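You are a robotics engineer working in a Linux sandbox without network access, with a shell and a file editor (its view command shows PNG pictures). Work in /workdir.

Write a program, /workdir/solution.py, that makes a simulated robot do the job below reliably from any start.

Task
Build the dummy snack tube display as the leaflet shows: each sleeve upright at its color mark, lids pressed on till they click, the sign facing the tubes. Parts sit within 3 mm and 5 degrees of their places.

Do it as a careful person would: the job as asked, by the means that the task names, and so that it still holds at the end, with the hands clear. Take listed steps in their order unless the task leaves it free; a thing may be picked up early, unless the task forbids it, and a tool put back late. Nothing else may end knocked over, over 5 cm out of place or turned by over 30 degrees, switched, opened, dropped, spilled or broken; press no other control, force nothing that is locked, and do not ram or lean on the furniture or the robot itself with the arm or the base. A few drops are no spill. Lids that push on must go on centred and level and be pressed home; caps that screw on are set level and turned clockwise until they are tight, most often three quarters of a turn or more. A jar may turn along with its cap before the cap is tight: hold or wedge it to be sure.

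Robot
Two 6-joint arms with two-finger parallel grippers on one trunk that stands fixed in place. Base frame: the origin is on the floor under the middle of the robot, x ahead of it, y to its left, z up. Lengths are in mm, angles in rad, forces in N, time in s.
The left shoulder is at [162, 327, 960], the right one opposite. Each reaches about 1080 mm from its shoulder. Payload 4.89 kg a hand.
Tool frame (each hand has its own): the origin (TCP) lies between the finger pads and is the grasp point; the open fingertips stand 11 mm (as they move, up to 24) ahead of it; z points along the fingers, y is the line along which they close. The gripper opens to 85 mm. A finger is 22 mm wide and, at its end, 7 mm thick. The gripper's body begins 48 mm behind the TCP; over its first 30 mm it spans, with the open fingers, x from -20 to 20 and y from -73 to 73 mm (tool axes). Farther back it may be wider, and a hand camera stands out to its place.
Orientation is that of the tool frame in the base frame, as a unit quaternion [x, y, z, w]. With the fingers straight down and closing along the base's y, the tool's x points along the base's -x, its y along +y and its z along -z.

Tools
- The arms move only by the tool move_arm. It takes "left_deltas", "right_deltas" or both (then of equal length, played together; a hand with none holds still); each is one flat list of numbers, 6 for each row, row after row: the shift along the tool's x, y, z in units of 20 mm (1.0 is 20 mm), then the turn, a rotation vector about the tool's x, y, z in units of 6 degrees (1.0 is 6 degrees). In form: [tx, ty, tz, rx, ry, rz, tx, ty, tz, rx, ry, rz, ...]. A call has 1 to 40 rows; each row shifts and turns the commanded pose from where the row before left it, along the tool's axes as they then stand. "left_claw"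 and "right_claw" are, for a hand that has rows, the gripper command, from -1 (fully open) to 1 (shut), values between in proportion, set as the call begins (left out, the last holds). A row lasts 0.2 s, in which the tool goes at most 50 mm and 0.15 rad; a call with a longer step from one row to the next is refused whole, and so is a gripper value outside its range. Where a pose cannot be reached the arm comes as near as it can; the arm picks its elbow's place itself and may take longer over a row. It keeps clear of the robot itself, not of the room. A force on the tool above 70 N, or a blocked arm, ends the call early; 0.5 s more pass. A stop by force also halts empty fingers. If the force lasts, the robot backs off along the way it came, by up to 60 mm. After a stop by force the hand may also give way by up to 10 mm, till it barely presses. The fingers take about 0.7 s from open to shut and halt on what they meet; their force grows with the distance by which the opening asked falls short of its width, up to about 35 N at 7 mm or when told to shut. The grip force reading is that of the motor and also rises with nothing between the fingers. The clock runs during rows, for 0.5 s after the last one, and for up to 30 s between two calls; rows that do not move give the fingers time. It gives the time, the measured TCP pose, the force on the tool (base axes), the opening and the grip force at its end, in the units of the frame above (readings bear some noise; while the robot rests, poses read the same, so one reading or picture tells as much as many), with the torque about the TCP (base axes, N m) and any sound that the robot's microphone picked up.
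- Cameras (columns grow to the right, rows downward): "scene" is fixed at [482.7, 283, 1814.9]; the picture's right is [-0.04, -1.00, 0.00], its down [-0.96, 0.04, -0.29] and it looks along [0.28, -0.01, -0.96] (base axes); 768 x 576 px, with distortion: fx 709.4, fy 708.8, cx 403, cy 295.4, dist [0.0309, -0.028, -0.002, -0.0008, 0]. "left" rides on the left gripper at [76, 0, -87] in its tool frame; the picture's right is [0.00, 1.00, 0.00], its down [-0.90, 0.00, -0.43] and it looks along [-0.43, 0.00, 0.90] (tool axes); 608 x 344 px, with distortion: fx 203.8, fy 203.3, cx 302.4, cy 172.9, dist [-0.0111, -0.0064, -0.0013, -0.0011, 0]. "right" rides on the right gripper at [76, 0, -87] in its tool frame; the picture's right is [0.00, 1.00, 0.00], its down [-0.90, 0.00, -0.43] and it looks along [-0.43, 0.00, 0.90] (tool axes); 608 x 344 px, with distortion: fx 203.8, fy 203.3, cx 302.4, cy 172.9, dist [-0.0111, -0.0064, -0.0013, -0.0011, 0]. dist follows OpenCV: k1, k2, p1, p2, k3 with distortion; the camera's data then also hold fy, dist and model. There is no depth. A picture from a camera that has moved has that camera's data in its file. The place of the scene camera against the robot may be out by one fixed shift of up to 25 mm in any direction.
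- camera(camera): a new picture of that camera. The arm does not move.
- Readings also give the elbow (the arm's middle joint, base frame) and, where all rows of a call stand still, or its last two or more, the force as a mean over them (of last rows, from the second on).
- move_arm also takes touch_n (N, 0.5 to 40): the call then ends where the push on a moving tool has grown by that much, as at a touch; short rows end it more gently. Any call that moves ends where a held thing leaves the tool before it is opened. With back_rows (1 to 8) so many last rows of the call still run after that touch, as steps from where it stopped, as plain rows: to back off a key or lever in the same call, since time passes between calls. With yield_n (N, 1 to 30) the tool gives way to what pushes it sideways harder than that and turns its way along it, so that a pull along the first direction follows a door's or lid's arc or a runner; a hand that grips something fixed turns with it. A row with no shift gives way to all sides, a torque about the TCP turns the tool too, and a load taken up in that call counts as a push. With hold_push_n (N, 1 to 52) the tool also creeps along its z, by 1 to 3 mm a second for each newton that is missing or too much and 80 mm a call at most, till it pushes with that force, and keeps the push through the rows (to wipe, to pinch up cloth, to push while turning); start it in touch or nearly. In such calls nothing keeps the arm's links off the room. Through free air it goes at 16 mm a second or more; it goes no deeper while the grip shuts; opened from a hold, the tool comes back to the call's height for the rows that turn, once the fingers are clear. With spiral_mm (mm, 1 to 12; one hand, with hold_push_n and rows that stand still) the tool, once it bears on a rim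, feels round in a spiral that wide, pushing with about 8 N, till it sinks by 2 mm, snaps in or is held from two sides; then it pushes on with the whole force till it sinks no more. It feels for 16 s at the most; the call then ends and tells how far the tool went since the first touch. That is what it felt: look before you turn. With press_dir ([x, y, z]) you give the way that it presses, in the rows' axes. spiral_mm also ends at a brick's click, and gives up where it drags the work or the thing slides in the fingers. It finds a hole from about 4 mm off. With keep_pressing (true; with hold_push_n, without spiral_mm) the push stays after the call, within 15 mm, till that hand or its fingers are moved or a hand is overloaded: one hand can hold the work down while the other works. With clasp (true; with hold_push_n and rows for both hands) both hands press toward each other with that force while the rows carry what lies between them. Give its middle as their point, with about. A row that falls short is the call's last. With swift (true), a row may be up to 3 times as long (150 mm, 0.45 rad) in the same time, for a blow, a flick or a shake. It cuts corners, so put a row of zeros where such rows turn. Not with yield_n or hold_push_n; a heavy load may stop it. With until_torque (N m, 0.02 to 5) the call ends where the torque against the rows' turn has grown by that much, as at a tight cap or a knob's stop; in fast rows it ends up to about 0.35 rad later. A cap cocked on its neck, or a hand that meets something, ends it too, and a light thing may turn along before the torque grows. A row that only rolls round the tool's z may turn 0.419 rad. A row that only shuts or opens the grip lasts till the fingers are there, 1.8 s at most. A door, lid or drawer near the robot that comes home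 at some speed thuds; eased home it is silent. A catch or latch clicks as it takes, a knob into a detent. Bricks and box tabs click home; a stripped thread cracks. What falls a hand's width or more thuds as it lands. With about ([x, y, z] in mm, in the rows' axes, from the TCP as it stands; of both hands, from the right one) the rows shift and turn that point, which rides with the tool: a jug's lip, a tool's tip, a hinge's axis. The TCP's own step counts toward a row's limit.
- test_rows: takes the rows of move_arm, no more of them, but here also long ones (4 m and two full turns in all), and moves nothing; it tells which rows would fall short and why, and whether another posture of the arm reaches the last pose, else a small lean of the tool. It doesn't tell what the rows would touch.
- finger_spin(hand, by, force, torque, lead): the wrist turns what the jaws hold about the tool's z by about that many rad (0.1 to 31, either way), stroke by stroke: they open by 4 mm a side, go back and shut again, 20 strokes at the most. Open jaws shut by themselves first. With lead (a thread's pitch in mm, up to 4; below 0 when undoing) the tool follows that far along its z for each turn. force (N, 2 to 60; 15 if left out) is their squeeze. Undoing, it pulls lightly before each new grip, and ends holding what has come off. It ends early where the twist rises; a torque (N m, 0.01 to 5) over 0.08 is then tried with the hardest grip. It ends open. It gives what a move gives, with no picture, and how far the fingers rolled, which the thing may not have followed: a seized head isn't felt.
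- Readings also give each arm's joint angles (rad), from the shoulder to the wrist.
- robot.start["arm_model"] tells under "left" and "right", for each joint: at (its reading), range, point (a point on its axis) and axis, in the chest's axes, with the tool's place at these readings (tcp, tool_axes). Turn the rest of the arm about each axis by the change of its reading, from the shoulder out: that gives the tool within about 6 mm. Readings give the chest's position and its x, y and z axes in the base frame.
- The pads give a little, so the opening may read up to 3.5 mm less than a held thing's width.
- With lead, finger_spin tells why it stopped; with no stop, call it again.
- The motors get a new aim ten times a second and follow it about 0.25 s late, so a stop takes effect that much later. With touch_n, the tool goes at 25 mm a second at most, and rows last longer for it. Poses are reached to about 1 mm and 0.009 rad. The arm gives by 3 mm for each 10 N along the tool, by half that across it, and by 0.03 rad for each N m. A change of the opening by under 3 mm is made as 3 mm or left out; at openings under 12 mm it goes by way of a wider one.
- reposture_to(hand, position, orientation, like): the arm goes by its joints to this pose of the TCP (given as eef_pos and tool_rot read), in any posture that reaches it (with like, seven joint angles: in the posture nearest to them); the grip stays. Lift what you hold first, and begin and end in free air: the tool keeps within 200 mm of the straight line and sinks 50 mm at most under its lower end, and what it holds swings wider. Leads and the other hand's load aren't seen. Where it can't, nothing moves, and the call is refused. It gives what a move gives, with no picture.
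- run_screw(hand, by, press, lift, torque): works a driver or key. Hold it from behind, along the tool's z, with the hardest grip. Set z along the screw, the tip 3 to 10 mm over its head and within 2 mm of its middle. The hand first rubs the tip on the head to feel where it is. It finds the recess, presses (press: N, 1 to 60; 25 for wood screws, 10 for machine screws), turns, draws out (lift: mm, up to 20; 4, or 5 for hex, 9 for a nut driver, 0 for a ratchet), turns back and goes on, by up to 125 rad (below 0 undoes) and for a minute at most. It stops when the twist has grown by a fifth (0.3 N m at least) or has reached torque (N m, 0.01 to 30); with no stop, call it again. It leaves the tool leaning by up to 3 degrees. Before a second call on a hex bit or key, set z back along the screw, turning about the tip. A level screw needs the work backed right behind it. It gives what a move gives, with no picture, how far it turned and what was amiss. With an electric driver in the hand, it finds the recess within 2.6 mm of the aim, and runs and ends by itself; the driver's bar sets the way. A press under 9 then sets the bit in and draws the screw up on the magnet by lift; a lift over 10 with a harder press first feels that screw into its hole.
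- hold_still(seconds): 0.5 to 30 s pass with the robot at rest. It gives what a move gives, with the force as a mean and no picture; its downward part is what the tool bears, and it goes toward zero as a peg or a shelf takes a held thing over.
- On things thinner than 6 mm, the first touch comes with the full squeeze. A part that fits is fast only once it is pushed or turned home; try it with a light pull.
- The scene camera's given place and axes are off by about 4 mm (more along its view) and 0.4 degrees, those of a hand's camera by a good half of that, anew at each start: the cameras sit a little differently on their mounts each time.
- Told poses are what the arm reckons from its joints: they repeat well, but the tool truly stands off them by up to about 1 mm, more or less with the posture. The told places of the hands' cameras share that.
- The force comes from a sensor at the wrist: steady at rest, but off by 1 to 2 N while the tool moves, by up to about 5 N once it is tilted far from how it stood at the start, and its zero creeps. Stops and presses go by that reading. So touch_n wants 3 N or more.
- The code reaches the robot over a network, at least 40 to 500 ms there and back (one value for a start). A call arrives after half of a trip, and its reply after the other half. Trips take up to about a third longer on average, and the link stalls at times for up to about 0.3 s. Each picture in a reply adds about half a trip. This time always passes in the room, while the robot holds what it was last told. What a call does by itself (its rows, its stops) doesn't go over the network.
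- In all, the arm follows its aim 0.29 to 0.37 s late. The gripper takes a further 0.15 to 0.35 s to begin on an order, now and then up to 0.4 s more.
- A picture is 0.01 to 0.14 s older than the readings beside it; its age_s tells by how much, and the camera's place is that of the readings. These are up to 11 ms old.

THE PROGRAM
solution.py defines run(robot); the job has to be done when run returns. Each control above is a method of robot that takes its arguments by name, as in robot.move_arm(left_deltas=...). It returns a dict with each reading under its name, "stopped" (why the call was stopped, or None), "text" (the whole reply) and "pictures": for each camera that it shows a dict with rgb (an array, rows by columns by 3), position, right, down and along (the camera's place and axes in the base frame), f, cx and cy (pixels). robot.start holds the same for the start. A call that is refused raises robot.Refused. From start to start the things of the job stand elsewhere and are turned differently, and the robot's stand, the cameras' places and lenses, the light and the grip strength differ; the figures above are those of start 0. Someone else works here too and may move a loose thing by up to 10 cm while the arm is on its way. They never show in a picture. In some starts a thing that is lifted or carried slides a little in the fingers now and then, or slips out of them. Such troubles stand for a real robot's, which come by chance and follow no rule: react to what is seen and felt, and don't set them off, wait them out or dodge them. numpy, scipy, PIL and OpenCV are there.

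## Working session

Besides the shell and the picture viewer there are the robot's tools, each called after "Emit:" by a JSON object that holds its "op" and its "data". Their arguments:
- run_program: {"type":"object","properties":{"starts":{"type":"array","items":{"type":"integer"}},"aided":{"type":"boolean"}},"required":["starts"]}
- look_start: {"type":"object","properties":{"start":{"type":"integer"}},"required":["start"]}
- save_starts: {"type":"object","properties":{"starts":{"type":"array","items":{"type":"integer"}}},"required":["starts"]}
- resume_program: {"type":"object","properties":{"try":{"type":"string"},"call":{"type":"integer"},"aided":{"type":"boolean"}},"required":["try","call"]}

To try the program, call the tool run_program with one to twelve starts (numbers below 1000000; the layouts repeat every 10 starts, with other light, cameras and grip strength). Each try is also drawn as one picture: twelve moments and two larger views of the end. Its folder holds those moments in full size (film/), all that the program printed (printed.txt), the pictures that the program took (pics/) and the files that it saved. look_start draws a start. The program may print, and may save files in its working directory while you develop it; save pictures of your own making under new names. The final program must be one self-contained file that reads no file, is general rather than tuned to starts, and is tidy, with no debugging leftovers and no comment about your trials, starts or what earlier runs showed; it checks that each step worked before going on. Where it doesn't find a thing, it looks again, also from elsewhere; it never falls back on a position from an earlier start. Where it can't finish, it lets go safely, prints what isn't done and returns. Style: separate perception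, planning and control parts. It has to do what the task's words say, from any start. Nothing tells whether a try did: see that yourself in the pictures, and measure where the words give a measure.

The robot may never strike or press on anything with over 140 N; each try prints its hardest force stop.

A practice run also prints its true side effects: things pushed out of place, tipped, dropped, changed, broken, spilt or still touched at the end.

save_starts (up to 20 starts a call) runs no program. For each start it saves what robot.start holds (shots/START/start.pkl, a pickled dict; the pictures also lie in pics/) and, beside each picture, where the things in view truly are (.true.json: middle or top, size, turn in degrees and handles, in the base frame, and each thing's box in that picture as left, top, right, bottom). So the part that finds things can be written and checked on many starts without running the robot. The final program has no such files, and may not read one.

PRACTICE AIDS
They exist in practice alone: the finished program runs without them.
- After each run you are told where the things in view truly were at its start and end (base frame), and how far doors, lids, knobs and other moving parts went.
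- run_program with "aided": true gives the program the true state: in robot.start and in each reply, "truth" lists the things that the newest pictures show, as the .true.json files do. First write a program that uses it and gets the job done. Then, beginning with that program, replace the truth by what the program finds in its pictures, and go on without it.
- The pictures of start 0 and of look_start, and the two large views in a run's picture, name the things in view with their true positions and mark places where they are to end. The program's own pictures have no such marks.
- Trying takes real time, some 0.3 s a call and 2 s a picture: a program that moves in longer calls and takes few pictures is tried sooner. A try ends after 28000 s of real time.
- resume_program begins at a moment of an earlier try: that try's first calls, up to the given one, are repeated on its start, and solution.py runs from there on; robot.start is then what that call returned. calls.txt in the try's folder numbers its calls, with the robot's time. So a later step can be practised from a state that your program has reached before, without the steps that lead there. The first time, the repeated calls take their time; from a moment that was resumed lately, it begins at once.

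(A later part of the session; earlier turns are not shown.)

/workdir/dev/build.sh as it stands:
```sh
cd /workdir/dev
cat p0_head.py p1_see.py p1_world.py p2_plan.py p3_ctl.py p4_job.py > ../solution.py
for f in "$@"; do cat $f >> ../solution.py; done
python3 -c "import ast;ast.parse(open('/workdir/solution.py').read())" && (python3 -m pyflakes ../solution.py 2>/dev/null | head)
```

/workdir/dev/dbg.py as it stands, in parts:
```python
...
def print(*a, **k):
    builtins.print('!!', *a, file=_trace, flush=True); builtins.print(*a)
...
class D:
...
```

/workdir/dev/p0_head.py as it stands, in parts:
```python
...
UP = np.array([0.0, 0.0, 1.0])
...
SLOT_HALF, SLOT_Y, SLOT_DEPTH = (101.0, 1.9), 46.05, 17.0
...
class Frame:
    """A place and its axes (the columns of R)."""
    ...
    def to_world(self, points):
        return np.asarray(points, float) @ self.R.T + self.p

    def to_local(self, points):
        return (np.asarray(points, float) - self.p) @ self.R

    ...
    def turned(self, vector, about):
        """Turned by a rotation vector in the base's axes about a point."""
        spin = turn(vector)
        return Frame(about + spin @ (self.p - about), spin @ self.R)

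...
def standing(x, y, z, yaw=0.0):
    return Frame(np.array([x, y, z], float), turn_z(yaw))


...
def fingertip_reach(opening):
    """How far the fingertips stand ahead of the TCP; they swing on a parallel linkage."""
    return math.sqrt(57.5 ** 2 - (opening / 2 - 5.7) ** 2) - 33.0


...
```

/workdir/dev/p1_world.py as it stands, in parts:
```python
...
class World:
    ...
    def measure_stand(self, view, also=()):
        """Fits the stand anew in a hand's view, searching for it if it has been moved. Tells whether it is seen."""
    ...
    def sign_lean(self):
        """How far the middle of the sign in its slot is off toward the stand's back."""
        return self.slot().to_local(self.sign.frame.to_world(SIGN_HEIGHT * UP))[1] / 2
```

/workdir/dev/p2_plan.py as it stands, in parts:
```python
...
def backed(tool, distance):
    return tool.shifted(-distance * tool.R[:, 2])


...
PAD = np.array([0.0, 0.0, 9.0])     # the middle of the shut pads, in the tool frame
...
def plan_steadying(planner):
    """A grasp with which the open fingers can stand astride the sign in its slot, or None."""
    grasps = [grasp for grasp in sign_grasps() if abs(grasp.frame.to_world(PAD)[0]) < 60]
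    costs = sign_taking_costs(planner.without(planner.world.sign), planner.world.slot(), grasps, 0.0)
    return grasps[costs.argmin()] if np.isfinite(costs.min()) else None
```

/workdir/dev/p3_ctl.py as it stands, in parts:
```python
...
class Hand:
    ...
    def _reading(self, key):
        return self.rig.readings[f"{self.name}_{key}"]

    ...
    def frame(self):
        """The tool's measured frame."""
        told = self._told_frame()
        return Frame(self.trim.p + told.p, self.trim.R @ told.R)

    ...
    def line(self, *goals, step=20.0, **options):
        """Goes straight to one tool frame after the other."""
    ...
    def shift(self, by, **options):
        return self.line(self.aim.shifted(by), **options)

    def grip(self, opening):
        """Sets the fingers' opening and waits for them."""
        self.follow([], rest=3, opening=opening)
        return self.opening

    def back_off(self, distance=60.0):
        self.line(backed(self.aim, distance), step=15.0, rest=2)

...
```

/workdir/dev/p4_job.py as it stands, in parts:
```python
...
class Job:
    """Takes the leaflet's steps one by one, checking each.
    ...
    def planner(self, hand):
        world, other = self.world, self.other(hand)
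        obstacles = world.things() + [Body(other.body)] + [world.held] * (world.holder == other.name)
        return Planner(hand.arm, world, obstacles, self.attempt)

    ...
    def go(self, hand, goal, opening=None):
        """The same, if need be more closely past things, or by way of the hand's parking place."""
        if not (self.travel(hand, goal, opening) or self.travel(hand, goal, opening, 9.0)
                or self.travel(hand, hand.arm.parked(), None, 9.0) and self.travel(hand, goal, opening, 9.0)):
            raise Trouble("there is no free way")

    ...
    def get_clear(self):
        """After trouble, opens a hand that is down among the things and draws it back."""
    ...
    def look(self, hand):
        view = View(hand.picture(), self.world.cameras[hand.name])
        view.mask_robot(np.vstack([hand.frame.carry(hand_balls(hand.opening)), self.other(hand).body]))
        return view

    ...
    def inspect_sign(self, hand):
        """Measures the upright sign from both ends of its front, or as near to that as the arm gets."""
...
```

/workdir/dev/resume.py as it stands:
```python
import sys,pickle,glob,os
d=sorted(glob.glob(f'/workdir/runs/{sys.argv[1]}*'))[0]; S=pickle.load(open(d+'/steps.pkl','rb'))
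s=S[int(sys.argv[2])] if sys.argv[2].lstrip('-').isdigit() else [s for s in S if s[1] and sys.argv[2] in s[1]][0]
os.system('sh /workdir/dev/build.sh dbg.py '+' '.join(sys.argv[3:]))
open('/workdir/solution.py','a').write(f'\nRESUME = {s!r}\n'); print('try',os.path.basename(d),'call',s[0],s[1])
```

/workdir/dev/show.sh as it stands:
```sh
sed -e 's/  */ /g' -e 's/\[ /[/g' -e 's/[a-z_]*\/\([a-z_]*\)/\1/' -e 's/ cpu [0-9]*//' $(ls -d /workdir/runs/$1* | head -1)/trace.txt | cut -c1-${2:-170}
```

Emit:
{"op": "run_program", "data": {"starts": [30,31,32,33,34,35,36,37,38,39], "aided": true}}

```text
start 30: the program ran to its end; ended at 656 s after 299 calls; force stops 0; side effects: none; picture: runs/021_start30/film.png
truly, at the start (base frame, mm): display stand middle [809.0, 293.0, 751.0], turned -88.0 degrees; ballast weight middle [704.0, 100.0, 754.0], turned -179.0 degrees; wooden core middle [752.0, 489.0, 781.0], turned -59.0 degrees; green sleeve middle [754.0, 579.0, 783.0], turned 65.0 degrees; ballast weight middle [944.0, 350.0, 754.0], turned -56.0 degrees; wooden core middle [664.0, 391.0, 781.0], turned 46.0 degrees; pink sleeve middle [843.0, 582.0, 783.0], turned 11.0 degrees; ballast weight middle [680.0, 253.0, 754.0], turned 141.0 degrees; wooden core middle [869.0, 481.0, 781.0], turned 95.0 degrees; blue sleeve middle [668.0, 620.0, 783.0], turned -111.0 degrees; display sign middle [830.0, -108.0, 835.0], turned -162.0 degrees; tube lid middle [673.0, -7.0, 747.0], turned 149.0 degrees; tube lid middle [857.0, 93.0, 747.0], turned 74.0 degrees; tube lid middle [975.0, 65.0, 747.0], turned 166.0 degrees; sign rest middle [829.0, -105.0, 750.0], turned -72.0 degrees
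truly, at the end (base frame, mm): display stand middle [809.0, 293.0, 751.0], turned -88.0 degrees; ballast weight middle [799.0, 206.0, 772.0], turned -178.0 degrees; green sleeve middle [792.0, 380.0, 810.0], turned 35.0 degrees; ballast weight middle [792.0, 379.0, 772.0], turned -56.0 degrees; pink sleeve middle [796.0, 292.0, 810.0], turned 70.0 degrees; ballast weight middle [795.0, 293.0, 772.0], turned 148.0 degrees; blue sleeve middle [799.0, 206.0, 810.0], turned -112.0 degrees; display sign middle [857.0, 294.0, 836.0], turned -88.0 degrees; tube lid middle [792.0, 380.0, 848.0], turned 150.0 degrees; tube lid middle [796.0, 292.0, 848.0], turned 74.0 degrees; tube lid middle [799.0, 206.0, 848.0], turned 126.0 degrees
adding a weight: stopped in row 5 (left hand): the held thing left the tool; the commanded pose is now the measured one
adding a core: stopped in row 6 (left hand): the held thing left the tool; the commanded pose is now the measured one
The display is built.
t=656 cpu=83 pics=115

start 31: the program ran to its end; ended at 292 s after 80 calls; force stops 0; side effects: none; picture: runs/021_start31/film.png
truly, at the start (base frame, mm): display stand middle [766.0, 324.0, 751.0], turned 139.0 degrees; ballast weight middle [652.0, 117.0, 754.0], turned -93.0 degrees; wooden core middle [743.0, 672.0, 781.0], turned 74.0 degrees; green sleeve middle [775.0, 570.0, 783.0], turned 13.0 degrees; ballast weight middle [967.0, 257.0, 754.0], turned 4.0 degrees; wooden core middle [856.0, 672.0, 781.0], turned 107.0 degrees; pink sleeve middle [953.0, 567.0, 783.0], turned 56.0 degrees; ballast weight middle [981.0, 132.0, 754.0], turned 146.0 degrees; wooden core middle [981.0, 396.0, 781.0], turned 44.0 degrees; blue sleeve middle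 [690.0, 516.0, 783.0], turned 151.0 degrees; display sign middle [877.0, -129.0, 835.0], turned -172.0 degrees; tube lid middle [745.0, -54.0, 747.0], turned 19.0 degrees; tube lid middle [800.0, 105.0, 747.0], turned -21.0 degrees; tube lid middle [882.0, 7.0, 747.0], turned -92.0 degrees; sign rest middle [876.0, -126.0, 750.0], turned -82.0 degrees
truly, at the end (base frame, mm): display stand middle [766.0, 324.0, 751.0], turned 139.0 degrees; ballast weight middle [652.0, 117.0, 754.0], turned -93.0 degrees; wooden core middle [743.0, 672.0, 781.0], turned 74.0 degrees; green sleeve middle [775.0, 570.0, 783.0], turned 13.0 degrees; ballast weight middle [774.0, 335.0, 772.0], turned 28.0 degrees; wooden core middle [856.0, 672.0, 781.0], turned 107.0 degrees; pink sleeve middle [953.0, 567.0, 783.0], turned 56.0 degrees; ballast weight middle [981.0, 132.0, 754.0], turned 146.0 degrees; wooden core middle [981.0, 396.0, 781.0], turned 44.0 degrees; blue sleeve middle [690.0, 516.0, 783.0], turned 151.0 degrees; display sign middle [877.0, -129.0, 835.0], turned -172.0 degrees; tube lid middle [745.0, -54.0, 747.0], turned 19.0 degrees; tube lid middle [800.0, 105.0, 747.0], turned -21.0 degrees; tube lid middle [882.0, 7.0, 747.0], turned -92.0 degrees
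adding a weight: stopped in row 15 (left hand): the held thing left the tool; the commanded pose is now the measured one
setting a weight upright: the weight can't be taken
setting a weight upright: the weight can't be taken
setting a weight upright: the weight can't be taken
setting a weight upright: the weight can't be taken
setting a weight upright: the weight can't be taken
setting a weight upright: the weight can't be taken
setting a weight upright: the weight can't be taken
setting a weight upright: the weight can't be taken
Not done: weight 1, weight 2, weight 3, core 1, core 2, core 3, sleeve 1, sleeve 2, sleeve 3, lid 1, lid 2, lid 3, the press on lid 1, the press on lid 2, the press on lid 3, the sign.
t=292 cpu=111 pics=37

start 32: the program ran to its end; ended at 594 s after 284 calls; force stops 0; side effects: none; picture: runs/021_start32/film.png
truly, at the start (base frame, mm): display stand middle [820.0, 306.0, 751.0], turned -90.0 degrees; ballast weight middle [956.0, 230.0, 754.0], turned 6.0 degrees; wooden core middle [711.0, 684.0, 781.0], turned 75.0 degrees; green sleeve middle [788.0, 551.0, 783.0], turned -105.0 degrees; ballast weight middle [670.0, 169.0, 754.0], turned -35.0 degrees; wooden core middle [972.0, 438.0, 781.0], turned -61.0 degrees; pink sleeve middle [967.0, 556.0, 783.0], turned -126.0 degrees; ballast weight middle [924.0, 116.0, 754.0], turned 13.0 degrees; wooden core middle [710.0, 445.0, 781.0], turned 36.0 degrees; blue sleeve middle [678.0, 567.0, 783.0], turned 159.0 degrees; display sign middle [772.0, -129.0, 835.0], turned -150.0 degrees; tube lid middle [667.0, -6.0, 747.0], turned 3.0 degrees; tube lid middle [771.0, 87.0, 747.0], turned -99.0 degrees; tube lid middle [933.0, -34.0, 747.0], turned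 97.0 degrees; mold panel middle [818.0, -443.0, 773.0], turned 0.0 degrees; mold panel middle [818.0, -407.0, 773.0], turned 0.0 degrees
truly, at the end (base frame, mm): display stand middle [820.0, 306.0, 751.0], turned -90.0 degrees; ballast weight middle [807.0, 306.0, 772.0], turned 6.0 degrees; green sleeve middle [806.0, 394.0, 810.0], turned -125.0 degrees; ballast weight middle [807.0, 393.0, 772.0], turned -35.0 degrees; pink sleeve middle [806.0, 307.0, 810.0], turned -115.0 degrees; ballast weight middle [805.0, 219.0, 772.0], turned 13.0 degrees; blue sleeve middle [805.0, 220.0, 810.0], turned 158.0 degrees; display sign middle [868.0, 306.0, 836.0], turned -90.0 degrees; tube lid middle [805.0, 220.0, 848.0], turned 3.0 degrees; tube lid middle [806.0, 307.0, 848.0], turned -90.0 degrees; tube lid middle [806.0, 394.0, 848.0], turned 67.0 degrees
adding a weight: the weight is no longer there
The display is built.
t=594 cpu=71 pics=109

start 33: the program ran to its end; ended at 681 s after 196 calls; force stops 0; side effects: none; picture: runs/021_start33/film.png
truly, at the start (base frame, mm): display stand middle [851.0, 446.0, 751.0], turned -91.0 degrees; ballast weight middle [656.0, 307.0, 754.0], turned 160.0 degrees; wooden core middle [972.0, 466.0, 781.0], turned 116.0 degrees; green sleeve middle [710.0, 441.0, 783.0], turned 141.0 degrees; ballast weight middle [756.0, 173.0, 754.0], turned -173.0 degrees; wooden core middle [973.0, 265.0, 781.0], turned -42.0 degrees; pink sleeve middle [856.0, 688.0, 783.0], turned -175.0 degrees; ballast weight middle [909.0, 168.0, 754.0], turned 94.0 degrees; wooden core middle [986.0, 665.0, 781.0], turned -162.0 degrees; blue sleeve middle [690.0, 585.0, 783.0], turned -99.0 degrees;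 display sign middle [796.0, -123.0, 835.0], turned -146.0 degrees; tube lid middle [700.0, 14.0, 747.0], turned -34.0 degrees; tube lid middle [823.0, 87.0, 747.0], turned -166.0 degrees; tube lid middle [998.0, 71.0, 747.0], turned 53.0 degrees; mold panel middle [818.0, -479.0, 773.0], turned 0.0 degrees; mold panel middle [818.0, -443.0, 773.0], turned 0.0 degrees
truly, at the end (base frame, mm): display stand middle [851.0, 446.0, 751.0], turned -91.0 degrees; ballast weight middle [837.0, 447.0, 772.0], turned 163.0 degrees; wooden core middle [972.0, 466.0, 781.0], turned 116.0 degrees; green sleeve middle [710.0, 441.0, 783.0], turned 141.0 degrees; ballast weight middle [838.0, 533.0, 772.0], turned -174.0 degrees; wooden core middle [973.0, 265.0, 781.0], turned -42.0 degrees; pink sleeve middle [856.0, 688.0, 783.0], turned -175.0 degrees; ballast weight middle [835.0, 359.0, 772.0], turned 94.0 degrees; wooden core middle [986.0, 665.0, 781.0], turned -162.0 degrees; blue sleeve middle [690.0, 585.0, 783.0], turned -99.0 degrees; display sign middle [796.0, -123.0, 835.0], turned -146.0 degrees; tube lid middle [700.0, 14.0, 747.0], turned -34.0 degrees; tube lid middle [823.0, 87.0, 747.0], turned -166.0 degrees; tube lid middle [998.0, 71.0, 747.0], turned 53.0 degrees
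adding a weight: the weight doesn't sit right
setting a weight upright: the weight can't be taken
setting a weight upright: the weight can't be taken
setting a weight upright: the weight can't be taken
setting a weight upright: the weight can't be taken
setting a weight upright: the weight can't be taken
setting a weight upright: the weight can't be taken
adding a weight: the weight doesn't sit right
setting a weight upright: the weight can't be taken
setting a weight upright: the weight can't be taken
setting a weight upright: the weight can't be taken
setting a weight upright: the weight can't be taken
setting a weight upright: the weight can't be taken
setting a weight upright: the weight can't be taken
setting a weight upright: the weight can't be taken
setting a weight upright: the weight can't be taken
Not done: weight 1, core 1, core 2, core 3, sleeve 1, sleeve 2, sleeve 3, lid 1, lid 2, lid 3, the press on lid 1, the press on lid 2, the press on lid 3, the sign.
t=681 cpu=221 pics=89

start 34: the program ran to its end; ended at 637 s after 291 calls; force stops 0; side effects: none; picture: runs/021_start34/film.png
truly, at the start (base frame, mm): display stand middle [848.0, 307.0, 751.0], turned -68.0 degrees; ballast weight middle [649.0, 112.0, 754.0], turned -71.0 degrees; wooden core middle [666.0, 577.0, 781.0], turned 133.0 degrees; green sleeve middle [863.0, 606.0, 783.0], turned 169.0 degrees; ballast weight middle [671.0, 280.0, 754.0], turned 72.0 degrees; wooden core middle [687.0, 427.0, 781.0], turned -167.0 degrees; pink sleeve middle [969.0, 566.0, 783.0], turned 15.0 degrees; ballast weight middle [992.0, 1.0, 754.0], turned -50.0 degrees; wooden core middle [884.0, 501.0, 781.0], turned 166.0 degrees; blue sleeve middle [694.0, 665.0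, 783.0], turned -46.0 degrees; display sign middle [916.0, -116.0, 835.0], turned -150.0 degrees; tube lid middle [768.0, 102.0, 747.0], turned -73.0 degrees; tube lid middle [707.0, -15.0, 747.0], turned 174.0 degrees; tube lid middle [892.0, 9.0, 747.0], turned 164.0 degrees
truly, at the end (base frame, mm): display stand middle [848.0, 307.0, 751.0], turned -68.0 degrees; ballast weight middle [868.0, 221.0, 772.0], turned -71.0 degrees; green sleeve middle [802.0, 382.0, 810.0], turned 168.0 degrees; ballast weight middle [835.0, 302.0, 772.0], turned 75.0 degrees; pink sleeve middle [836.0, 302.0, 810.0], turned 2.0 degrees; ballast weight middle [802.0, 382.0, 772.0], turned -50.0 degrees; blue sleeve middle [868.0, 221.0, 810.0], turned -46.0 degrees; display sign middle [891.0, 325.0, 836.0], turned -68.0 degrees; tube lid middle [836.0, 302.0, 848.0], turned -72.0 degrees; tube lid middle [802.0, 382.0, 848.0], turned 173.0 degrees; tube lid middle [868.0, 221.0, 848.0], turned 164.0 degrees
adding a weight: stopped in row 3 (left hand): the held thing left the tool; the commanded pose is now the measured one
The display is built.
t=637 cpu=76 pics=109

start 35: the program ran to its end; ended at 718 s after 328 calls; force stops 0; side effects: none; picture: runs/021_start35/film.png
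truly, at the start (base frame, mm): display stand middle [824.0, 327.0, 751.0], turned 148.0 degrees; ballast weight middle [671.0, 128.0, 754.0], turned -96.0 degrees; wooden core middle [762.0, 520.0, 781.0], turned 113.0 degrees; green sleeve middle [760.0, 611.0, 783.0], turned 25.0 degrees; ballast weight middle [800.0, 138.0, 754.0], turned -56.0 degrees; wooden core middle [990.0, 556.0, 781.0], turned -38.0 degrees; pink sleeve middle [869.0, 545.0, 783.0], turned -87.0 degrees; ballast weight middle [968.0, 114.0, 754.0], turned -166.0 degrees; wooden core middle [829.0, 688.0, 781.0], turned 178.0 degrees; blue sleeve middle [687.0, 717.0, 783.0], turned -11.0 degrees; display sign middle [825.0, -119.0, 835.0], turned -164.0 degrees; tube lid middle [700.0, -27.0, 747.0], turned -20.0 degrees; tube lid middle [864.0, 47.0, 747.0], turned 97.0 degrees; tube lid middle [973.0, -12.0, 747.0], turned 40.0 degrees
truly, at the end (base frame, mm): display stand middle [824.0, 327.0, 751.0], turned 148.0 degrees; ballast weight middle [757.0, 385.0, 772.0], turned -72.0 degrees; green sleeve middle [905.0, 295.0, 810.0], turned 24.0 degrees; pink sleeve middle [832.0, 340.0, 810.0], turned -88.0 degrees; blue sleeve middle [757.0, 385.0, 810.0], turned -10.0 degrees; display sign middle [798.0, 288.0, 836.0], turned 148.0 degrees; tube lid middle [757.0, 385.0, 848.0], turned -20.0 degrees; tube lid middle [832.0, 340.0, 848.0], turned 104.0 degrees; tube lid middle [905.0, 295.0, 848.0], turned 40.0 degrees
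adding a weight: the weight doesn't sit right
setting a weight upright: the weight can't be taken
setting a weight upright: the weight can't be taken
setting a weight upright: the weight can't be taken
The display is built.
t=718 cpu=122 pics=129

start 36: the program ran to its end; ended at 571 s after 285 calls; force stops 0; side effects: none; picture: runs/021_start36/film.png
truly, at the start (base frame, mm): display stand middle [811.0, 315.0, 751.0], turned -96.0 degrees; ballast weight middle [741.0, 103.0, 754.0], turned 85.0 degrees; wooden core middle [688.0, 439.0, 781.0], turned 8.0 degrees; green sleeve middle [883.0, 671.0, 783.0], turned 86.0 degrees; ballast weight middle [668.0, 287.0, 754.0], turned -87.0 degrees; wooden core middle [787.0, 562.0, 781.0], turned -103.0 degrees; pink sleeve middle [869.0, 553.0, 783.0], turned 1.0 degrees; ballast weight middle [951.0, 268.0, 754.0], turned -89.0 degrees; wooden core middle [970.0, 517.0, 781.0], turned -147.0 degrees; blue sleeve middle [687.0, 550.0, 783.0], turned -56.0 degrees; display sign middle [775.0, -130.0, 835.0], turned 157.0 degrees; tube lid middle [678.0, -18.0, 747.0], turned 162.0 degrees; tube lid middle [805.0, 21.0, 747.0], turned -95.0 degrees; tube lid middle [913.0, 104.0, 747.0], turned -164.0 degrees
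truly, at the end (base frame, mm): display stand middle [811.0, 315.0, 751.0], turned -96.0 degrees; ballast weight middle [807.0, 403.0, 772.0], turned 85.0 degrees; green sleeve middle [806.0, 403.0, 810.0], turned 86.0 degrees; ballast weight middle [797.0, 316.0, 772.0], turned -86.0 degrees; pink sleeve middle [797.0, 315.0, 810.0], turned -2.0 degrees; ballast weight middle [789.0, 230.0, 772.0], turned -89.0 degrees; blue sleeve middle [790.0, 229.0, 810.0], turned -56.0 degrees; display sign middle [859.0, 310.0, 836.0], turned -96.0 degrees; tube lid middle [806.0, 403.0, 848.0], turned 171.0 degrees; tube lid middle [790.0, 229.0, 848.0], turned -104.0 degrees; tube lid middle [797.0, 315.0, 848.0], turned -165.0 degrees
adding a weight: the weight is no longer there
The display is built.
t=571 cpu=71 pics=111

start 37: the program ran to its end; ended at 634 s after 316 calls; force stops 0; side effects: none; picture: runs/021_start37/film.png
truly, at the start (base frame, mm): display stand middle [849.0, -453.0, 751.0], turned -98.0 degrees; ballast weight middle [751.0, -673.0, 754.0], turned 38.0 degrees; wooden core middle [608.0, -425.0, 781.0], turned 50.0 degrees; green sleeve middle [1053.0, -161.0, 783.0], turned 81.0 degrees; ballast weight middle [709.0, -306.0, 754.0], turned -92.0 degrees; wooden core middle [789.0, -208.0, 781.0], turned 12.0 degrees; pink sleeve middle [938.0, -234.0, 783.0], turned -98.0 degrees; ballast weight middle [475.0, -781.0, 754.0], turned -132.0 degrees; wooden core middle [1079.0, -256.0, 781.0], turned 105.0 degrees; blue sleeve middle [890.0, -134.0, 783.0], turned -68.0 degrees; display sign middle [510.0, -690.0, 835.0], turned 137.0 degrees; tube lid middle [542.0, -522.0, 747.0], turned -70.0 degrees;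 tube lid middle [632.0, -603.0, 747.0], turned 138.0 degrees; tube lid middle [786.0, -767.0, 747.0], turned 162.0 degrees; sign rest middle [512.0, -687.0, 750.0], turned -133.0 degrees
truly, at the end (base frame, mm): display stand middle [849.0, -453.0, 751.0], turned -98.0 degrees; green sleeve middle [848.0, -365.0, 810.0], turned 130.0 degrees; ballast weight middle [836.0, -451.0, 772.0], turned -92.0 degrees; pink sleeve middle [836.0, -451.0, 810.0], turned -98.0 degrees; ballast weight middle [848.0, -365.0, 772.0], turned -131.0 degrees; blue sleeve middle [822.0, -538.0, 810.0], turned -68.0 degrees; display sign middle [897.0, -460.0, 836.0], turned -98.0 degrees; tube lid middle [822.0, -538.0, 848.0], turned -71.0 degrees; tube lid middle [836.0, -451.0, 848.0], turned 138.0 degrees; tube lid middle [848.0, -365.0, 848.0], turned 163.0 degrees; sign rest middle [512.0, -688.0, 750.0], turned -133.0 degrees; mold panel middle [316.0, -911.0, 773.0], turned -45.0 degrees
adding a sleeve: the stand is not where it was
The display is built.
t=634 cpu=84 pics=119

start 38: the program ran to its end; ended at 662 s after 347 calls; force stops 0; side effects: none; picture: runs/021_start38/film.png
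truly, at the start (base frame, mm): display stand middle [752.0, -418.0, 751.0], turned -133.0 degrees; ballast weight middle [657.0, -275.0, 754.0], turned -65.0 degrees; wooden core middle [823.0, -139.0, 781.0], turned 82.0 degrees; green sleeve middle [900.0, -195.0, 783.0], turned -89.0 degrees; ballast weight middle [617.0, -358.0, 754.0], turned -62.0 degrees; wooden core middle [867.0, -456.0, 781.0], turned 143.0 degrees; pink sleeve middle [926.0, -300.0, 783.0], turned 150.0 degrees; ballast weight middle [684.0, -633.0, 754.0], turned -21.0 degrees; wooden core middle [995.0, -360.0, 781.0], turned -9.0 degrees; blue sleeve middle [1014.0, -103.0, 783.0], turned -94.0 degrees; display sign middle [447.0, -695.0, 835.0], turned 126.0 degrees; tube lid middle [468.0, -528.0, 747.0], turned 131.0 degrees; tube lid middle [530.0, -457.0, 747.0], turned 41.0 degrees; tube lid middle [592.0, -703.0, 747.0], turned -92.0 degrees; sign rest middle [449.0, -693.0, 750.0], turned -144.0 degrees
truly, at the end (base frame, mm): display stand middle [752.0, -418.0, 751.0], turned -133.0 degrees; ballast weight middle [801.0, -345.0, 772.0], turned -65.0 degrees; green sleeve middle [801.0, -345.0, 810.0], turned -88.0 degrees; ballast weight middle [742.0, -408.0, 772.0], turned -62.0 degrees; pink sleeve middle [742.0, -409.0, 810.0], turned 140.0 degrees; ballast weight middle [683.0, -472.0, 772.0], turned -21.0 degrees; blue sleeve middle [683.0, -472.0, 810.0], turned -94.0 degrees; display sign middle [787.0, -450.0, 836.0], turned -133.0 degrees; tube lid middle [683.0, -472.0, 848.0], turned 131.0 degrees; tube lid middle [742.0, -409.0, 848.0], turned 41.0 degrees; tube lid middle [801.0, -345.0, 848.0], turned -97.0 degrees; sign rest middle [449.0, -693.0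, 750.0], turned -145.0 degrees; mold panel middle [281.0, -876.0, 773.0], turned -45.0 degrees; mold panel middle [255.0, -902.0, 773.0], turned -45.0 degrees
adding a lid: the lid is no longer there
setting up the sign: the sign doesn't go down the slot
setting up the sign: the sign doesn't go down the slot
setting up the sign: the sign doesn't go down the slot
The display is built.
t=662 cpu=92 pics=132

start 39: the program ran to its end; ended at 600 s after 280 calls; force stops 0; side effects: none; picture: runs/021_start39/film.png
truly, at the start (base frame, mm): display stand middle [845.0, 323.0, 751.0], turned 18.0 degrees; ballast weight middle [762.0, 106.0, 754.0], turned 88.0 degrees; wooden core middle [651.0, 690.0, 781.0], turned 162.0 degrees; green sleeve middle [764.0, 606.0, 783.0], turned 9.0 degrees; ballast weight middle [939.0, 98.0, 754.0], turned -85.0 degrees; wooden core middle [893.0, 515.0, 781.0], turned -138.0 degrees; pink sleeve middle [915.0, 658.0, 783.0], turned -120.0 degrees; ballast weight middle [946.0, -83.0, 754.0], turned 174.0 degrees; wooden core middle [658.0, 463.0, 781.0], turned 4.0 degrees; blue sleeve middle [661.0, 543.0, 783.0], turned 143.0 degrees; display sign middle [768.0, -104.0, 835.0], turned -169.0 degrees; tube lid middle [649.0, -1.0, 747.0], turned -68.0 degrees; tube lid middle [778.0, 1.0, 747.0], turned 179.0 degrees; tube lid middle [923.0, -2.0, 747.0], turned 171.0 degrees; mold panel middle [818.0, -443.0, 773.0], turned 0.0 degrees; mold panel middle [818.0, -407.0, 773.0], turned 0.0 degrees
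truly, at the end (base frame, mm): display stand middle [845.0, 323.0, 751.0], turned 18.0 degrees; ballast weight middle [850.0, 310.0, 772.0], turned 89.0 degrees; green sleeve middle [768.0, 284.0, 810.0], turned 9.0 degrees; ballast weight middle [767.0, 284.0, 772.0], turned -87.0 degrees; pink sleeve middle [850.0, 309.0, 810.0], turned -120.0 degrees; ballast weight middle [933.0, 337.0, 772.0], turned 175.0 degrees; blue sleeve middle [933.0, 337.0, 810.0], turned 143.0 degrees; display sign middle [831.0, 369.0, 836.0], turned 18.0 degrees; tube lid middle [933.0, 337.0, 848.0], turned -68.0 degrees; tube lid middle [850.0, 309.0, 848.0], turned 178.0 degrees; tube lid middle [768.0, 284.0, 848.0], turned -179.0 degrees
adding a weight: the weight is no longer there
The display is built.
t=600 cpu=82 pics=108
```

```bash
cd /workdir/dev && for r in 31 33 35; do echo == $r; sh show.sh 021_start$r 150 | grep -v "^ \. \|^ # " | grep -A12 -m1 -B6 "!! adding a weight" ; done; for r in 30 32 34 35 36 37 38 39; do echo $r; sh show.sh 021_start$r | grep "true sign\|sign_lean" | tail -2; done
```

```text
== 31
 register True [7.6 -3.8 13.7]
 read_marks ['green', 'pink', 'blue']
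--- step 1 call 21: adding a weight
== left weight [966. 259.4 755.2] lean [110. -12.] to [773.8 337.4 812.7] [110. -12.] cost 27
 measure weight [965.8 259. 755.2] True e0.5 err[-1.2 2. 1.2] tilt 0
 measure weight [965.4 258.8 755.2] True e0.5 err[-0.6 1.8 1.2] tilt 0
!! adding a weight: stopped in row 15 (left hand): the held thing left the tool; the commanded pose is now the measured one
--- step 2 call 29: getting clear
--- step 3 call 31: examining a weight
 locate True n3 weight [773.2 334.8 754.7] tilt 178 err[-0.8 -0.2 -17.3] tilt 0 (11s)
--- step 4 call 37: setting a weight upright
!! setting a weight upright: the weight can't be taken
--- step 5 call 37: getting clear
--- step 6 call 37: examining a weight
 locate True n3 weight [773.7 334.7 755. ] tilt 178 err[-0.3 -0.3 -17. ] tilt 0 (12s)
--- step 7 call 43: setting a weight upright
!! setting a weight upright: the weight can't be taken
--- step 8 call 43: getting clear
--- step 9 call 43: examining a weight
== 33
 measure_held True same err[1.1 -0. 0.7] tilt 0
 measure_stand True [851.5 445.7 740.4] -90.69 err[0.5 -0.3 0.9] tilt 0
 measure_held True same err[0.2 -0.1 0. ] tilt 0
 measure_stand True [851.2 445.7 740.4] -90.70 err[0.2 -0.3 0.9] tilt 0
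 measure_stand True [851.3 445.8 740.3] -90.69 err[0.3 -0.2 0.8] tilt 0
 measure_placed False [-0.1 -13.6 18.1] err[0.7 0. 0.9] tilt 0
!! adding a weight: the weight doesn't sit right
--- step 2 call 38: getting clear
--- step 3 call 38: examining a weight
 locate True n3 weight [838.7 444.3 754.9] tilt 176 err[1.7 -1.7 -17.1] tilt 0 (11s)
--- step 4 call 44: setting a weight upright
!! setting a weight upright: the weight can't be taken
--- step 5 call 44: getting clear
--- step 6 call 44: examining a weight
 locate True n3 weight [838.4 444.8 754. ] tilt 178 err[1.4 -1.2 -18. ] tilt 0 (12s)
--- step 7 call 50: setting a weight upright
!! setting a weight upright: the weight can't be taken
--- step 8 call 50: getting clear
--- step 9 call 50: examining a weight
== 35
 measure_held True same err[0.3 -0.2 -0.6] tilt 0
 measure_stand True [823.3 327.4 740.1] 148.31 err[-0.7 0.4 0.6] tilt 0
 measure_held True same err[-0.2 0.1 -0.3] tilt 0
 measure_stand True [823.5 327.6 740.2] 148.32 err[-0.5 0.6 0.7] tilt 0
 measure_stand True [823.3 327.4 740. ] 148.30 err[-0.7 0.4 0.5] tilt 0
 measure_placed False [86.8 -13.9 18.2] err[-0.3 -0.2 0.7] tilt 0
!! adding a weight: the weight doesn't sit right
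--- step 4 call 72: getting clear
--- step 5 call 72: examining a weight
 locate True n3 weight [759.1 385.8 754.5] tilt 174 err[2.1 0.8 -17.5] tilt 0 (11s)
--- step 6 call 78: setting a weight upright
!! setting a weight upright: the weight can't be taken
--- step 7 call 78: getting clear
--- step 8 call 78: examining a weight
 locate True n3 weight [759.5 384.9 755. ] tilt 172 err[2.5 -0.1 -17. ] tilt 0 (12s)
--- step 9 call 84: setting a weight upright
!! setting a weight upright: the weight can't be taken
--- step 10 call 84: getting clear
--- step 11 call 84: examining a weight
30
 true sign in slot [0.7 2. 0. ] tilt 1
 sign_lean 1.6 foot [0.9 0.6 0.4]
32
 true sign in slot [0. 2. 0.] tilt 1
 sign_lean 2.1 foot [-0.1 0.5 0.3]
34
 true sign in slot [-0.6 0.6 0. ] tilt 1
 sign_lean 0.8 foot [-0.2 0.4 0.1]
35
 true sign in slot [1.4 0.8 0. ] tilt 1
 sign_lean 1.2 foot [0.8 0.9 0.1]
36
 true sign in slot [-0. 2.2 0. ] tilt 1
 sign_lean 1.3 foot [-0. 0.7 0.3]
37
 true sign in slot [0.3 2.5 0. ] tilt 1
 sign_lean 1.9 foot [-1. 1.1 0.3]
38
 true sign in slot [-0.5 1.4 0. ] tilt 1
 sign_lean 1.2 foot [-0.5 0.5 0.7]
39
 true sign in slot [0.9 2. 0. ] tilt 1
 sign_lean 1.7 foot [0.5 0.3 0.2]
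```

```bash
cd /workdir/dev && for r in 32 37; do sh show.sh 021_start$r 135 | sed -n '/line_up_sign/,$p' | grep -v "^ # " | tail -32; echo; done; grep -B8 "measure_placed False" ../runs/021_start3[35]/trace.txt | grep " # .*add_part cpu"
```

```text
 true sign in slot [4. -1. 36.] tilt 5
 measure_stand True [819.8 306.2 740.3] -90.25 err[-0.2 0.2 0.8] tilt 0
 . 550.3 line_up_sign l n4 p[865.1 226.4 940.2] e[-0.3 0.3 0.1] r[2 2 2] F[-0.8 -0.2 -1.2] T[0 -7 -4] w2.9 
 true sign in slot [2. -0. 29.] tilt 5
 measure_stand True [819.8 306. 740.3] -90.27 err[-0.2 -0. 0.8] tilt 0
 . 553.5 insert_sign l n10 touch=3 p[865.6 225.7 930.2] e[0.4 -0. -0.3] r[-1 3 -1] F[0. 0.1 -1.3] T[0 -13 -7] w2.9 
 true sign in slot [3. -0. 18.] tilt 5
 . 555.5 insert_sign l n4 touch=3 p[865.5 219.5 929.8] e[0.1 0. -0.4] r[4 3 0] F[-0.5 0.4 -1.8] T[-2 -12 -7] w2.9 
 . 558.1 insert_sign l n9 touch=3 p[865.2 234.9 928.3] e[-0.2 -0. 0. ] r[-1 0 1] F[-0.5 0. -1.4] T[-3 -3 -4] w2.9 
 . 559.4 insert_sign l n2 p[866.9 234.9 927.9] e[-0.5 -0. -0.4] r[-1 3 2] F[-1.1 -0.3 -1.4] T[2 6 -1] w2.9 
 . 561.7 insert_sign l n7 touch=4 p[866.4 235. 917.9] e[-1. 0.1 2.6] r[5 0 1] F[-0.6 0.4 -0.8] T[0 -2 -1] w2.9 TOUCH 
 true sign in slot [0. 1. 0.] tilt 0
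 . 565.2 look_at r n11 p[786. 87.3 1009. ] e[-0.4 -0.1 0.7] r[0 -6 -4] F[0. -3.2 0.9] T[22 9 17] w85.2 
 true sign in slot [0. 1. 0.] tilt 0
 register True [-0.6 2.6 -3.1]
 measure_held True same err[-0.4 0. 0. ] tilt 0
 . 570.5 add_sign l n3 open=24 p[866.9 235.3 918.2] e[0.5 0.1 0.1] r[1 2 -1] F[-0.6 0.3 -1. ] T[-2 -4 -1] w24.0 
 . 572.5 add_sign l n6 p[867. 226.4 967.4] e[0.6 -0.1 0.1] r[1 2 -1] F[-0.3 0.2 -1.2] T[-1 -1 -3] w24.0 
 . 580.2 park r n34 open=85 p[373.6 -634.9 1097.8] e[-0. -0.2 -2.1] r[1 -6 0] F[0.5 0.1 0.3] T[0 8 1] w85.2 
 . 585.0 look_at l n20 p[804.8 269.4 1016.4] e[0.9 -0.4 0.5] r[-2 6 1] F[-0.1 -0.7 -0.3] T[11 -1 1] w24.0 
 true sign in slot [0. 2. 0.] tilt 1
 register True [0.1 -0.1 -0.7]
 . 588.5 look_at l n11 p[803.4 342.6 1015.7] e[-0.5 0.4 -0.1] r[0 0 0] F[0. -1.4 0.6] T[21 -3 5] w24.0 
 true sign in slot [0. 2. 0.] tilt 1
 register True [0.2 -0.1 -0.6]
 measure_sign True [868.2 305.9 836.6] yaw -90.3 tilt 1.2 err[0.2 -0.1 0.6] tilt 1
 sign_lean 2.1 foot [-0.1 0.5 0.3]
--- step 20 call 283: None
 . 593.8 park l n20 open=85 p[372.5 632.5 1099.4] e[-1.1 -2. -0.5] r[-2 -1 0] F[0.4 -0.3 -0.3] w85.2 
!! The display is built.

 true sign in slot [-1.6 1.2 40. ] tilt 6
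 measure_stand True [851.1 -453.9 740.7] -98.08 err[2.1 -0.9 1.2] tilt 0
 . 592.8 line_up_sign r n4 p[909.2 -377.2 944.2] e[-0.1 0.5 -0.2] r[-5 0 1] F[0.2 -0.4 -0.2] T[11 3 -2] w2.9 
 true sign in slot [-3.7 1.9 34. ] tilt 6
 measure_stand True [850.9 -453.5 740.8] -98.04 err[1.9 -0.5 1.3] tilt 0
 . 594.4 line_up_sign r n3 p[909.6 -377.2 944.3] e[0.5 0.2 -0.2] r[-4 0 1] F[0.1 -0.6 -0.2] T[14 1 -2] w2.9 
 . 597.1 insert_sign r n10 touch=3 p[909.1 -377.4 934.4] e[-0. 0. -0.1] r[-2 1 1] F[-0.7 -1.3 -0.5] T[25 3 -2] w2.9 
 true sign in slot [-2.6 1. 23. ] tilt 6
 . 598.8 insert_sign r n4 touch=3 p[910.4 -370.7 934.4] e[0.5 0.2 -0.1] r[-3 4 0] F[0.1 -0.7 0.1] T[19 19 -3] w2.9 
 . 601.6 insert_sign r n10 touch=3 p[907.6 -386.5 932.4] e[-0. 0.7 -0.3] r[-3 1 -3] F[-0.4 0.4 -0.4] T[4 17 -4] w2.9 
 . 602.7 insert_sign r n2 p[909.3 -387.3 932.3] e[-0.3 0.2 -0.4] r[-2 5 -3] F[-1.6 -0.2 -0.3] T[18 31 -3] w2.9 
 . 604.8 insert_sign r n7 touch=4 p[909.3 -386.9 919.3] e[-0.3 0.6 -0.4] r[-4 5 -5] F[-1.8 -0.1 0. ] T[5 28 -2] w2.9 
 true sign in slot [-0.6 1.3 2. ] tilt 1
 . 606.6 look_at l n4 p[777. -252.8 999.9] e[0.3 -0.4 0.5] r[-5 -2 1] F[-3.4 1.6 0.9] T[5 -19 24] w85.2 
 true sign in slot [-0.6 1.3 1. ] tilt 1
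 register True [-0.4 -1.3 -0.8]
 measure_held True SLID [-0.1 0.4 -5.7] 0.1 err[2.5 -0.1 1.4] tilt 1
 . 611.1 add_sign r n3 open=24 p[910.1 -387.6 919. ] e[0.9 -0.5 0. ] r[-6 2 0] F[0. -0.3 0.5] T[5 0 -2] w24.1 
 . 613.0 add_sign r n6 p[910.2 -384.2 969. ] e[0.5 -0.4 0.1] r[-6 2 0] F[-0.2 -0.1 -0.3] T[1 -1 -2] w24.1 
 . 621.8 park l n40 open=85 p[375. 635.5 1099.3] e[1.4 0.8 -0.7] r[2 1 0] F[0.7 -0.1 -0.6] T[2 10 1] w85.2 
 . 622.7 park l n1 open=85 p[375. 635.4 1099.4] e[1.4 0.7 -0.6] r[2 -1 0] F[0.3 0.3 -0.5] T[-4 5 0] w85.2 
 . 625.8 look_at r n12 p[831. -484.6 1017.7] e[0.5 -0.7 -0.5] r[4 5 6] F[2. 0.6 -0.7] T[-6 25 2] w24.1 
 true sign in slot [0.3 2.5 0. ] tilt 1
 register True [3.2 -1. 0.9]
 . 628.6 look_at r n9 p[836.1 -423. 1018.1] e[0.3 -0.1 -0.1] r[-2 1 -4] F[2.1 -1.1 -0.5] T[10 26 -2] w24.1 
 true sign in slot [0.3 2.5 0. ] tilt 1
 register True [1.5 -2.9 0.6]
 measure_sign True [899.1 -459.2 837. ] yaw -98.1 tilt 0.9 err[2.1 0.8 1. ] tilt 1
 sign_lean 1.9 foot [-1. 1.1 0.3]
--- step 21 call 315: None
 . 633.6 park r n19 open=85 p[372.7 -633.6 1100.9] e[-1. 0.9 0.9] r[-3 5 3] F[0.6 0.7 0.4] w84.8 
!! The display is built.

../runs/021_start33/trace.txt- # 16 left try_step/add_part cpu 18
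../runs/021_start33/trace.txt- # 64 left try_step/add_part cpu 128
../runs/021_start35/trace.txt- # 30 left try_step/add_part cpu 22
```

```bash
cd /workdir/dev && cat > x_sign.py <<'E'
def _exp(self):
    world, hand = self.world, self.hand; self.attempt = 0
    res = collections.defaultdict(list)
    V = [dict(t=1.2), dict(t=2.5), dict(t=2.5, back=0.9), dict(t=2.0, toe=0.012), dict(t=1.2, toe=0.012), dict(t=1.5, relief=1), dict(t=1.5, mid=1), dict(t=2.5, back=0.9, relief=1)]
    g0 = self.grasp
    for k in range(3 * len(V)):
        v = V[k % len(V)]
        try:
            grasp = plan_steadying(self.planner(hand)) if v.get('mid') else g0
            slot = world.slot(); up = slot @ grasp.frame
            self.go(hand, backed(up, 55), 40.0)
            hand.line(up, touch_n=6, rest=1)
            world.measure_stand(self.look(hand)); slot = world.slot(); up = slot @ grasp.frame; y = slot.R[:, 1]
            hand.shift(up.p - hand.frame.p, rest=1)
            hand.grip(0.0)
            hand.shift(6 * UP, step=2.0, rest=2)
            if v.get('toe'): hand.line(hand.aim.turned(v['toe'] * slot.R[:, 0], hand.aim.to_world(PAD)), rest=1)
            world.measure_stand(self.look(hand)); slot = world.slot()
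            off = slot.to_local(hand.frame.to_world(PAD))[1]
            hand.shift((v['t'] - off) * y, step=1.0)
            hand.shift(-9 * UP, step=2.0, touch_n=4)
            if v.get('relief'): hand.line(Frame(hand.frame.p + 0.5 * UP, hand.aim.R), rest=2)
            if v.get('back'):
                self.look(hand); hand.shift((v['back'] - slot.to_local(hand.frame.to_world(PAD))[1]) * y, step=1.0, rest=2)
            self.look(hand); t = slot.to_local(hand.frame.to_world(PAD))[1]; F = np.array(hand._reading('contact_force')) @ slot.R
            tl = slot.R.T @ hand.frame.R[:, 1]
            hand.grip(24.0); F = F - np.array(hand._reading('contact_force')) @ slot.R; hand.back_off(50.0)
            world.sign.error = 2.0; self.inspect_sign(hand)
            st = [s for s in D.truth if s['name'] == 'display stand']; sg = [s for s in D.truth if s['name'] == 'display sign']
            q = standing(*st[0]['centre'], np.radians(st[0]['yaw'])).to_local(sg[0]['centre'])[1] - SLOT_Y if st and sg else 99
            res[str(v)].append(f"t{t:.1f} F{F[1]:.1f},{F[2]:.1f} yaw{1000*tl[0]*np.sign(tl[1]):.0f} til{1000*tl[2]*np.sign(tl[1]):.0f} -> {world.sign_lean():.1f} ({q:.1f})")
        except Trouble as e:
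            res[str(v)].append(str(e)[:30]); self.get_clear()
    for k, r in res.items(): builtins.print(k, ' | '.join(r))
Job.run = _exp
E
python3 resume.py 021_start32 -1 x_sign.py
```

```text
try 021_start32 call 283 None
```

Emit:
{"op": "resume_program", "data": {"try": "021_start32", "call": 283, "aided": true}}

```text
start 32: the program ran to its end; ended at 1355 s after 411 calls; force stops 0; side effects: none; picture: runs/022_start32/film.png
truly, at the start (base frame, mm): display stand middle [820.0, 306.0, 751.0], turned -90.0 degrees; ballast weight middle [956.0, 230.0, 754.0], turned 6.0 degrees; wooden core middle [711.0, 684.0, 781.0], turned 75.0 degrees; green sleeve middle [788.0, 551.0, 783.0], turned -105.0 degrees; ballast weight middle [670.0, 169.0, 754.0], turned -35.0 degrees; wooden core middle [972.0, 438.0, 781.0], turned -61.0 degrees; pink sleeve middle [967.0, 556.0, 783.0], turned -126.0 degrees; ballast weight middle [924.0, 116.0, 754.0], turned 13.0 degrees; wooden core middle [710.0, 445.0, 781.0], turned 36.0 degrees; blue sleeve middle [678.0, 567.0, 783.0], turned 159.0 degrees; display sign middle [772.0, -129.0, 835.0], turned -150.0 degrees; tube lid middle [667.0, -6.0, 747.0], turned 3.0 degrees; tube lid middle [771.0, 87.0, 747.0], turned -99.0 degrees; tube lid middle [933.0, -34.0, 747.0], turned 97.0 degrees; mold panel middle [818.0, -443.0, 773.0], turned 0.0 degrees; mold panel middle [818.0, -407.0, 773.0], turned 0.0 degrees
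truly, at the end (base frame, mm): display stand middle [820.0, 306.0, 751.0], turned -90.0 degrees; ballast weight middle [807.0, 306.0, 772.0], turned 6.0 degrees; green sleeve middle [806.0, 394.0, 810.0], turned -125.0 degrees; ballast weight middle [807.0, 393.0, 772.0], turned -35.0 degrees; pink sleeve middle [806.0, 307.0, 810.0], turned -115.0 degrees; ballast weight middle [805.0, 219.0, 772.0], turned 13.0 degrees; blue sleeve middle [805.0, 220.0, 810.0], turned 158.0 degrees; display sign middle [869.0, 307.0, 836.0], turned -90.0 degrees; tube lid middle [805.0, 220.0, 848.0], turned 3.0 degrees; tube lid middle [806.0, 307.0, 848.0], turned -90.0 degrees; tube lid middle [806.0, 394.0, 848.0], turned 67.0 degrees; leaflet middle [1127.0, 268.0, 873.0], turned -87.0 degrees
{'t': 1.2} t1.3 F0.1,0.0 yaw2 til-2 -> 1.5 (2.0) | t0.9 F-1.0,0.4 yaw-0 til-1 -> 2.7 (3.0) | t0.7 F0.1,0.3 yaw-0 til-1 -> 1.1 (2.0)
{'t': 2.5} t1.8 F-0.7,0.7 yaw-3 til-4 -> 3.2 (3.0) | t2.1 F-0.8,0.4 yaw2 til-3 -> 0.9 (1.0) | t1.9 F-0.8,0.5 yaw0 til-1 -> 2.4 (3.0)
{'t': 2.5, 'back': 0.9} t1.3 F-0.5,0.3 yaw1 til0 -> 2.3 (3.0) | t1.0 F-0.3,-0.1 yaw-1 til0 -> 2.7 (3.0) | t1.4 F-0.6,0.0 yaw2 til-3 -> 1.9 (2.0)
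{'t': 2.0, 'toe': 0.012} t1.4 F-0.5,0.4 yaw1 til2 -> -3.8 (-4.0) | t1.3 F-1.1,1.3 yaw1 til9 -> 1.0 (1.0) | t1.8 F-1.5,0.7 yaw1 til5 -> 2.4 (3.0)
{'t': 1.2, 'toe': 0.012} t0.5 F-1.0,0.2 yaw0 til10 -> 1.7 (2.0) | t1.1 F-0.5,0.3 yaw-1 til5 -> -4.4 (-4.0) | t1.0 F-0.9,0.7 yaw-0 til4 -> 0.8 (1.0)
{'t': 1.5, 'relief': 1} t0.9 F-0.4,0.1 yaw-2 til1 -> 3.1 (3.0) | t0.9 F-0.3,0.1 yaw-0 til-1 -> 2.5 (3.0) | t0.9 F-0.3,-0.4 yaw-1 til-1 -> 1.5 (2.0)
{'t': 1.5, 'mid': 1} t1.2 F-0.0,0.0 yaw-4 til-1 -> 3.7 (4.0) | t0.8 F-0.0,0.4 yaw0 til1 -> 1.6 (2.0) | t1.6 F-0.7,0.2 yaw-3 til1 -> -4.3 (-4.0)
{'t': 2.5, 'back': 0.9, 'relief': 1} t1.1 F-0.6,-0.4 yaw-2 til2 -> 0.0 (-0.0) | t1.4 F-0.9,-0.2 yaw1 til2 -> -0.1 (-0.0) | t1.4 F-1.4,0.5 yaw3 til0 -> 2.4 (3.0)
t=1354 cpu=33 pics=126
```

```bash
cd /workdir/dev && cat > x_sign.py <<'E'
def _exp(self):
    world, hand = self.world, self.hand; self.attempt = 0
    res = collections.defaultdict(list)
    V = [dict(a=2.3, t=1.2, s=0.5), dict(a=2.7, t=1.2, s=0.5), dict(a=2.7, t=2.0, s=0.5), dict(a=2.5, t=1.5, s=1.0), dict(a=3.0, t=1.5, s=0.5)]
    g0 = self.grasp
    for k in range(4 * len(V)):
        v = V[k % len(V)]; side = 1 if (k // len(V)) % 2 else -1
        try:
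            slot = world.slot(); up = slot @ g0.frame
            self.go(hand, backed(up, 55), 40.0)
            hand.line(up, touch_n=6, rest=1)
            hand.grip(0.0); hand.grip(24.0)
            world.measure_stand(self.look(hand)); slot = world.slot(); y = side * slot.R[:, 1]
            tip = min(slot.to_local(hand.frame.to_world([x, 0, fingertip_reach(hand.opening)]))[2] for x in (-11, 11))
            gap = (hand.opening - 3) / 2; off = side * slot.to_local(hand.frame.to_world(PAD))[1]
            far = 0.45 + (tip - 17) * math.radians(v['a'])
            F0 = np.array(hand._reading('contact_force'))
            hand.shift((gap + far - off) * y, step=1.0, rest=3)
            F = (np.array(hand._reading('contact_force')) - F0) @ slot.R
            self.look(hand); off = side * slot.to_local(hand.frame.to_world(PAD))[1]; t1 = off - gap - far
            hand.shift((-gap + 9 - off) * y, step=3.0)
            hand.shift(-(9 + v['t']) * y, step=v['s'], rest=3)
            self.look(hand); off = side * slot.to_local(hand.frame.to_world(PAD))[1]; t2 = -off - gap
            hand.shift(2 * y, step=0.5); hand.shift((gap - 1) * y, step=3.0); hand.back_off(50.0)
            world.sign.error = 2.0; self.inspect_sign(hand)
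            st = [s for s in D.truth if s['name'] == 'display stand']; sg = [s for s in D.truth if s['name'] == 'display sign']
            q = standing(*st[0]['centre'], np.radians(st[0]['yaw'])).to_local(sg[0]['centre'])[1] - SLOT_Y if st and sg else 99
            res[str(v)].append(f"s{side} e{t1:.1f} F{F[1]:.1f} t{t2:.1f} -> {world.sign_lean():.1f} ({q:.1f})")
        except Trouble as e:
            res[str(v)].append(str(e)[:30]); self.get_clear()
    for k, r in res.items(): builtins.print(k, ' | '.join(r))
Job.run = _exp
E
python3 resume.py 021_start32 -1 x_sign.py
```

```text
try 021_start32 call 283 None
```

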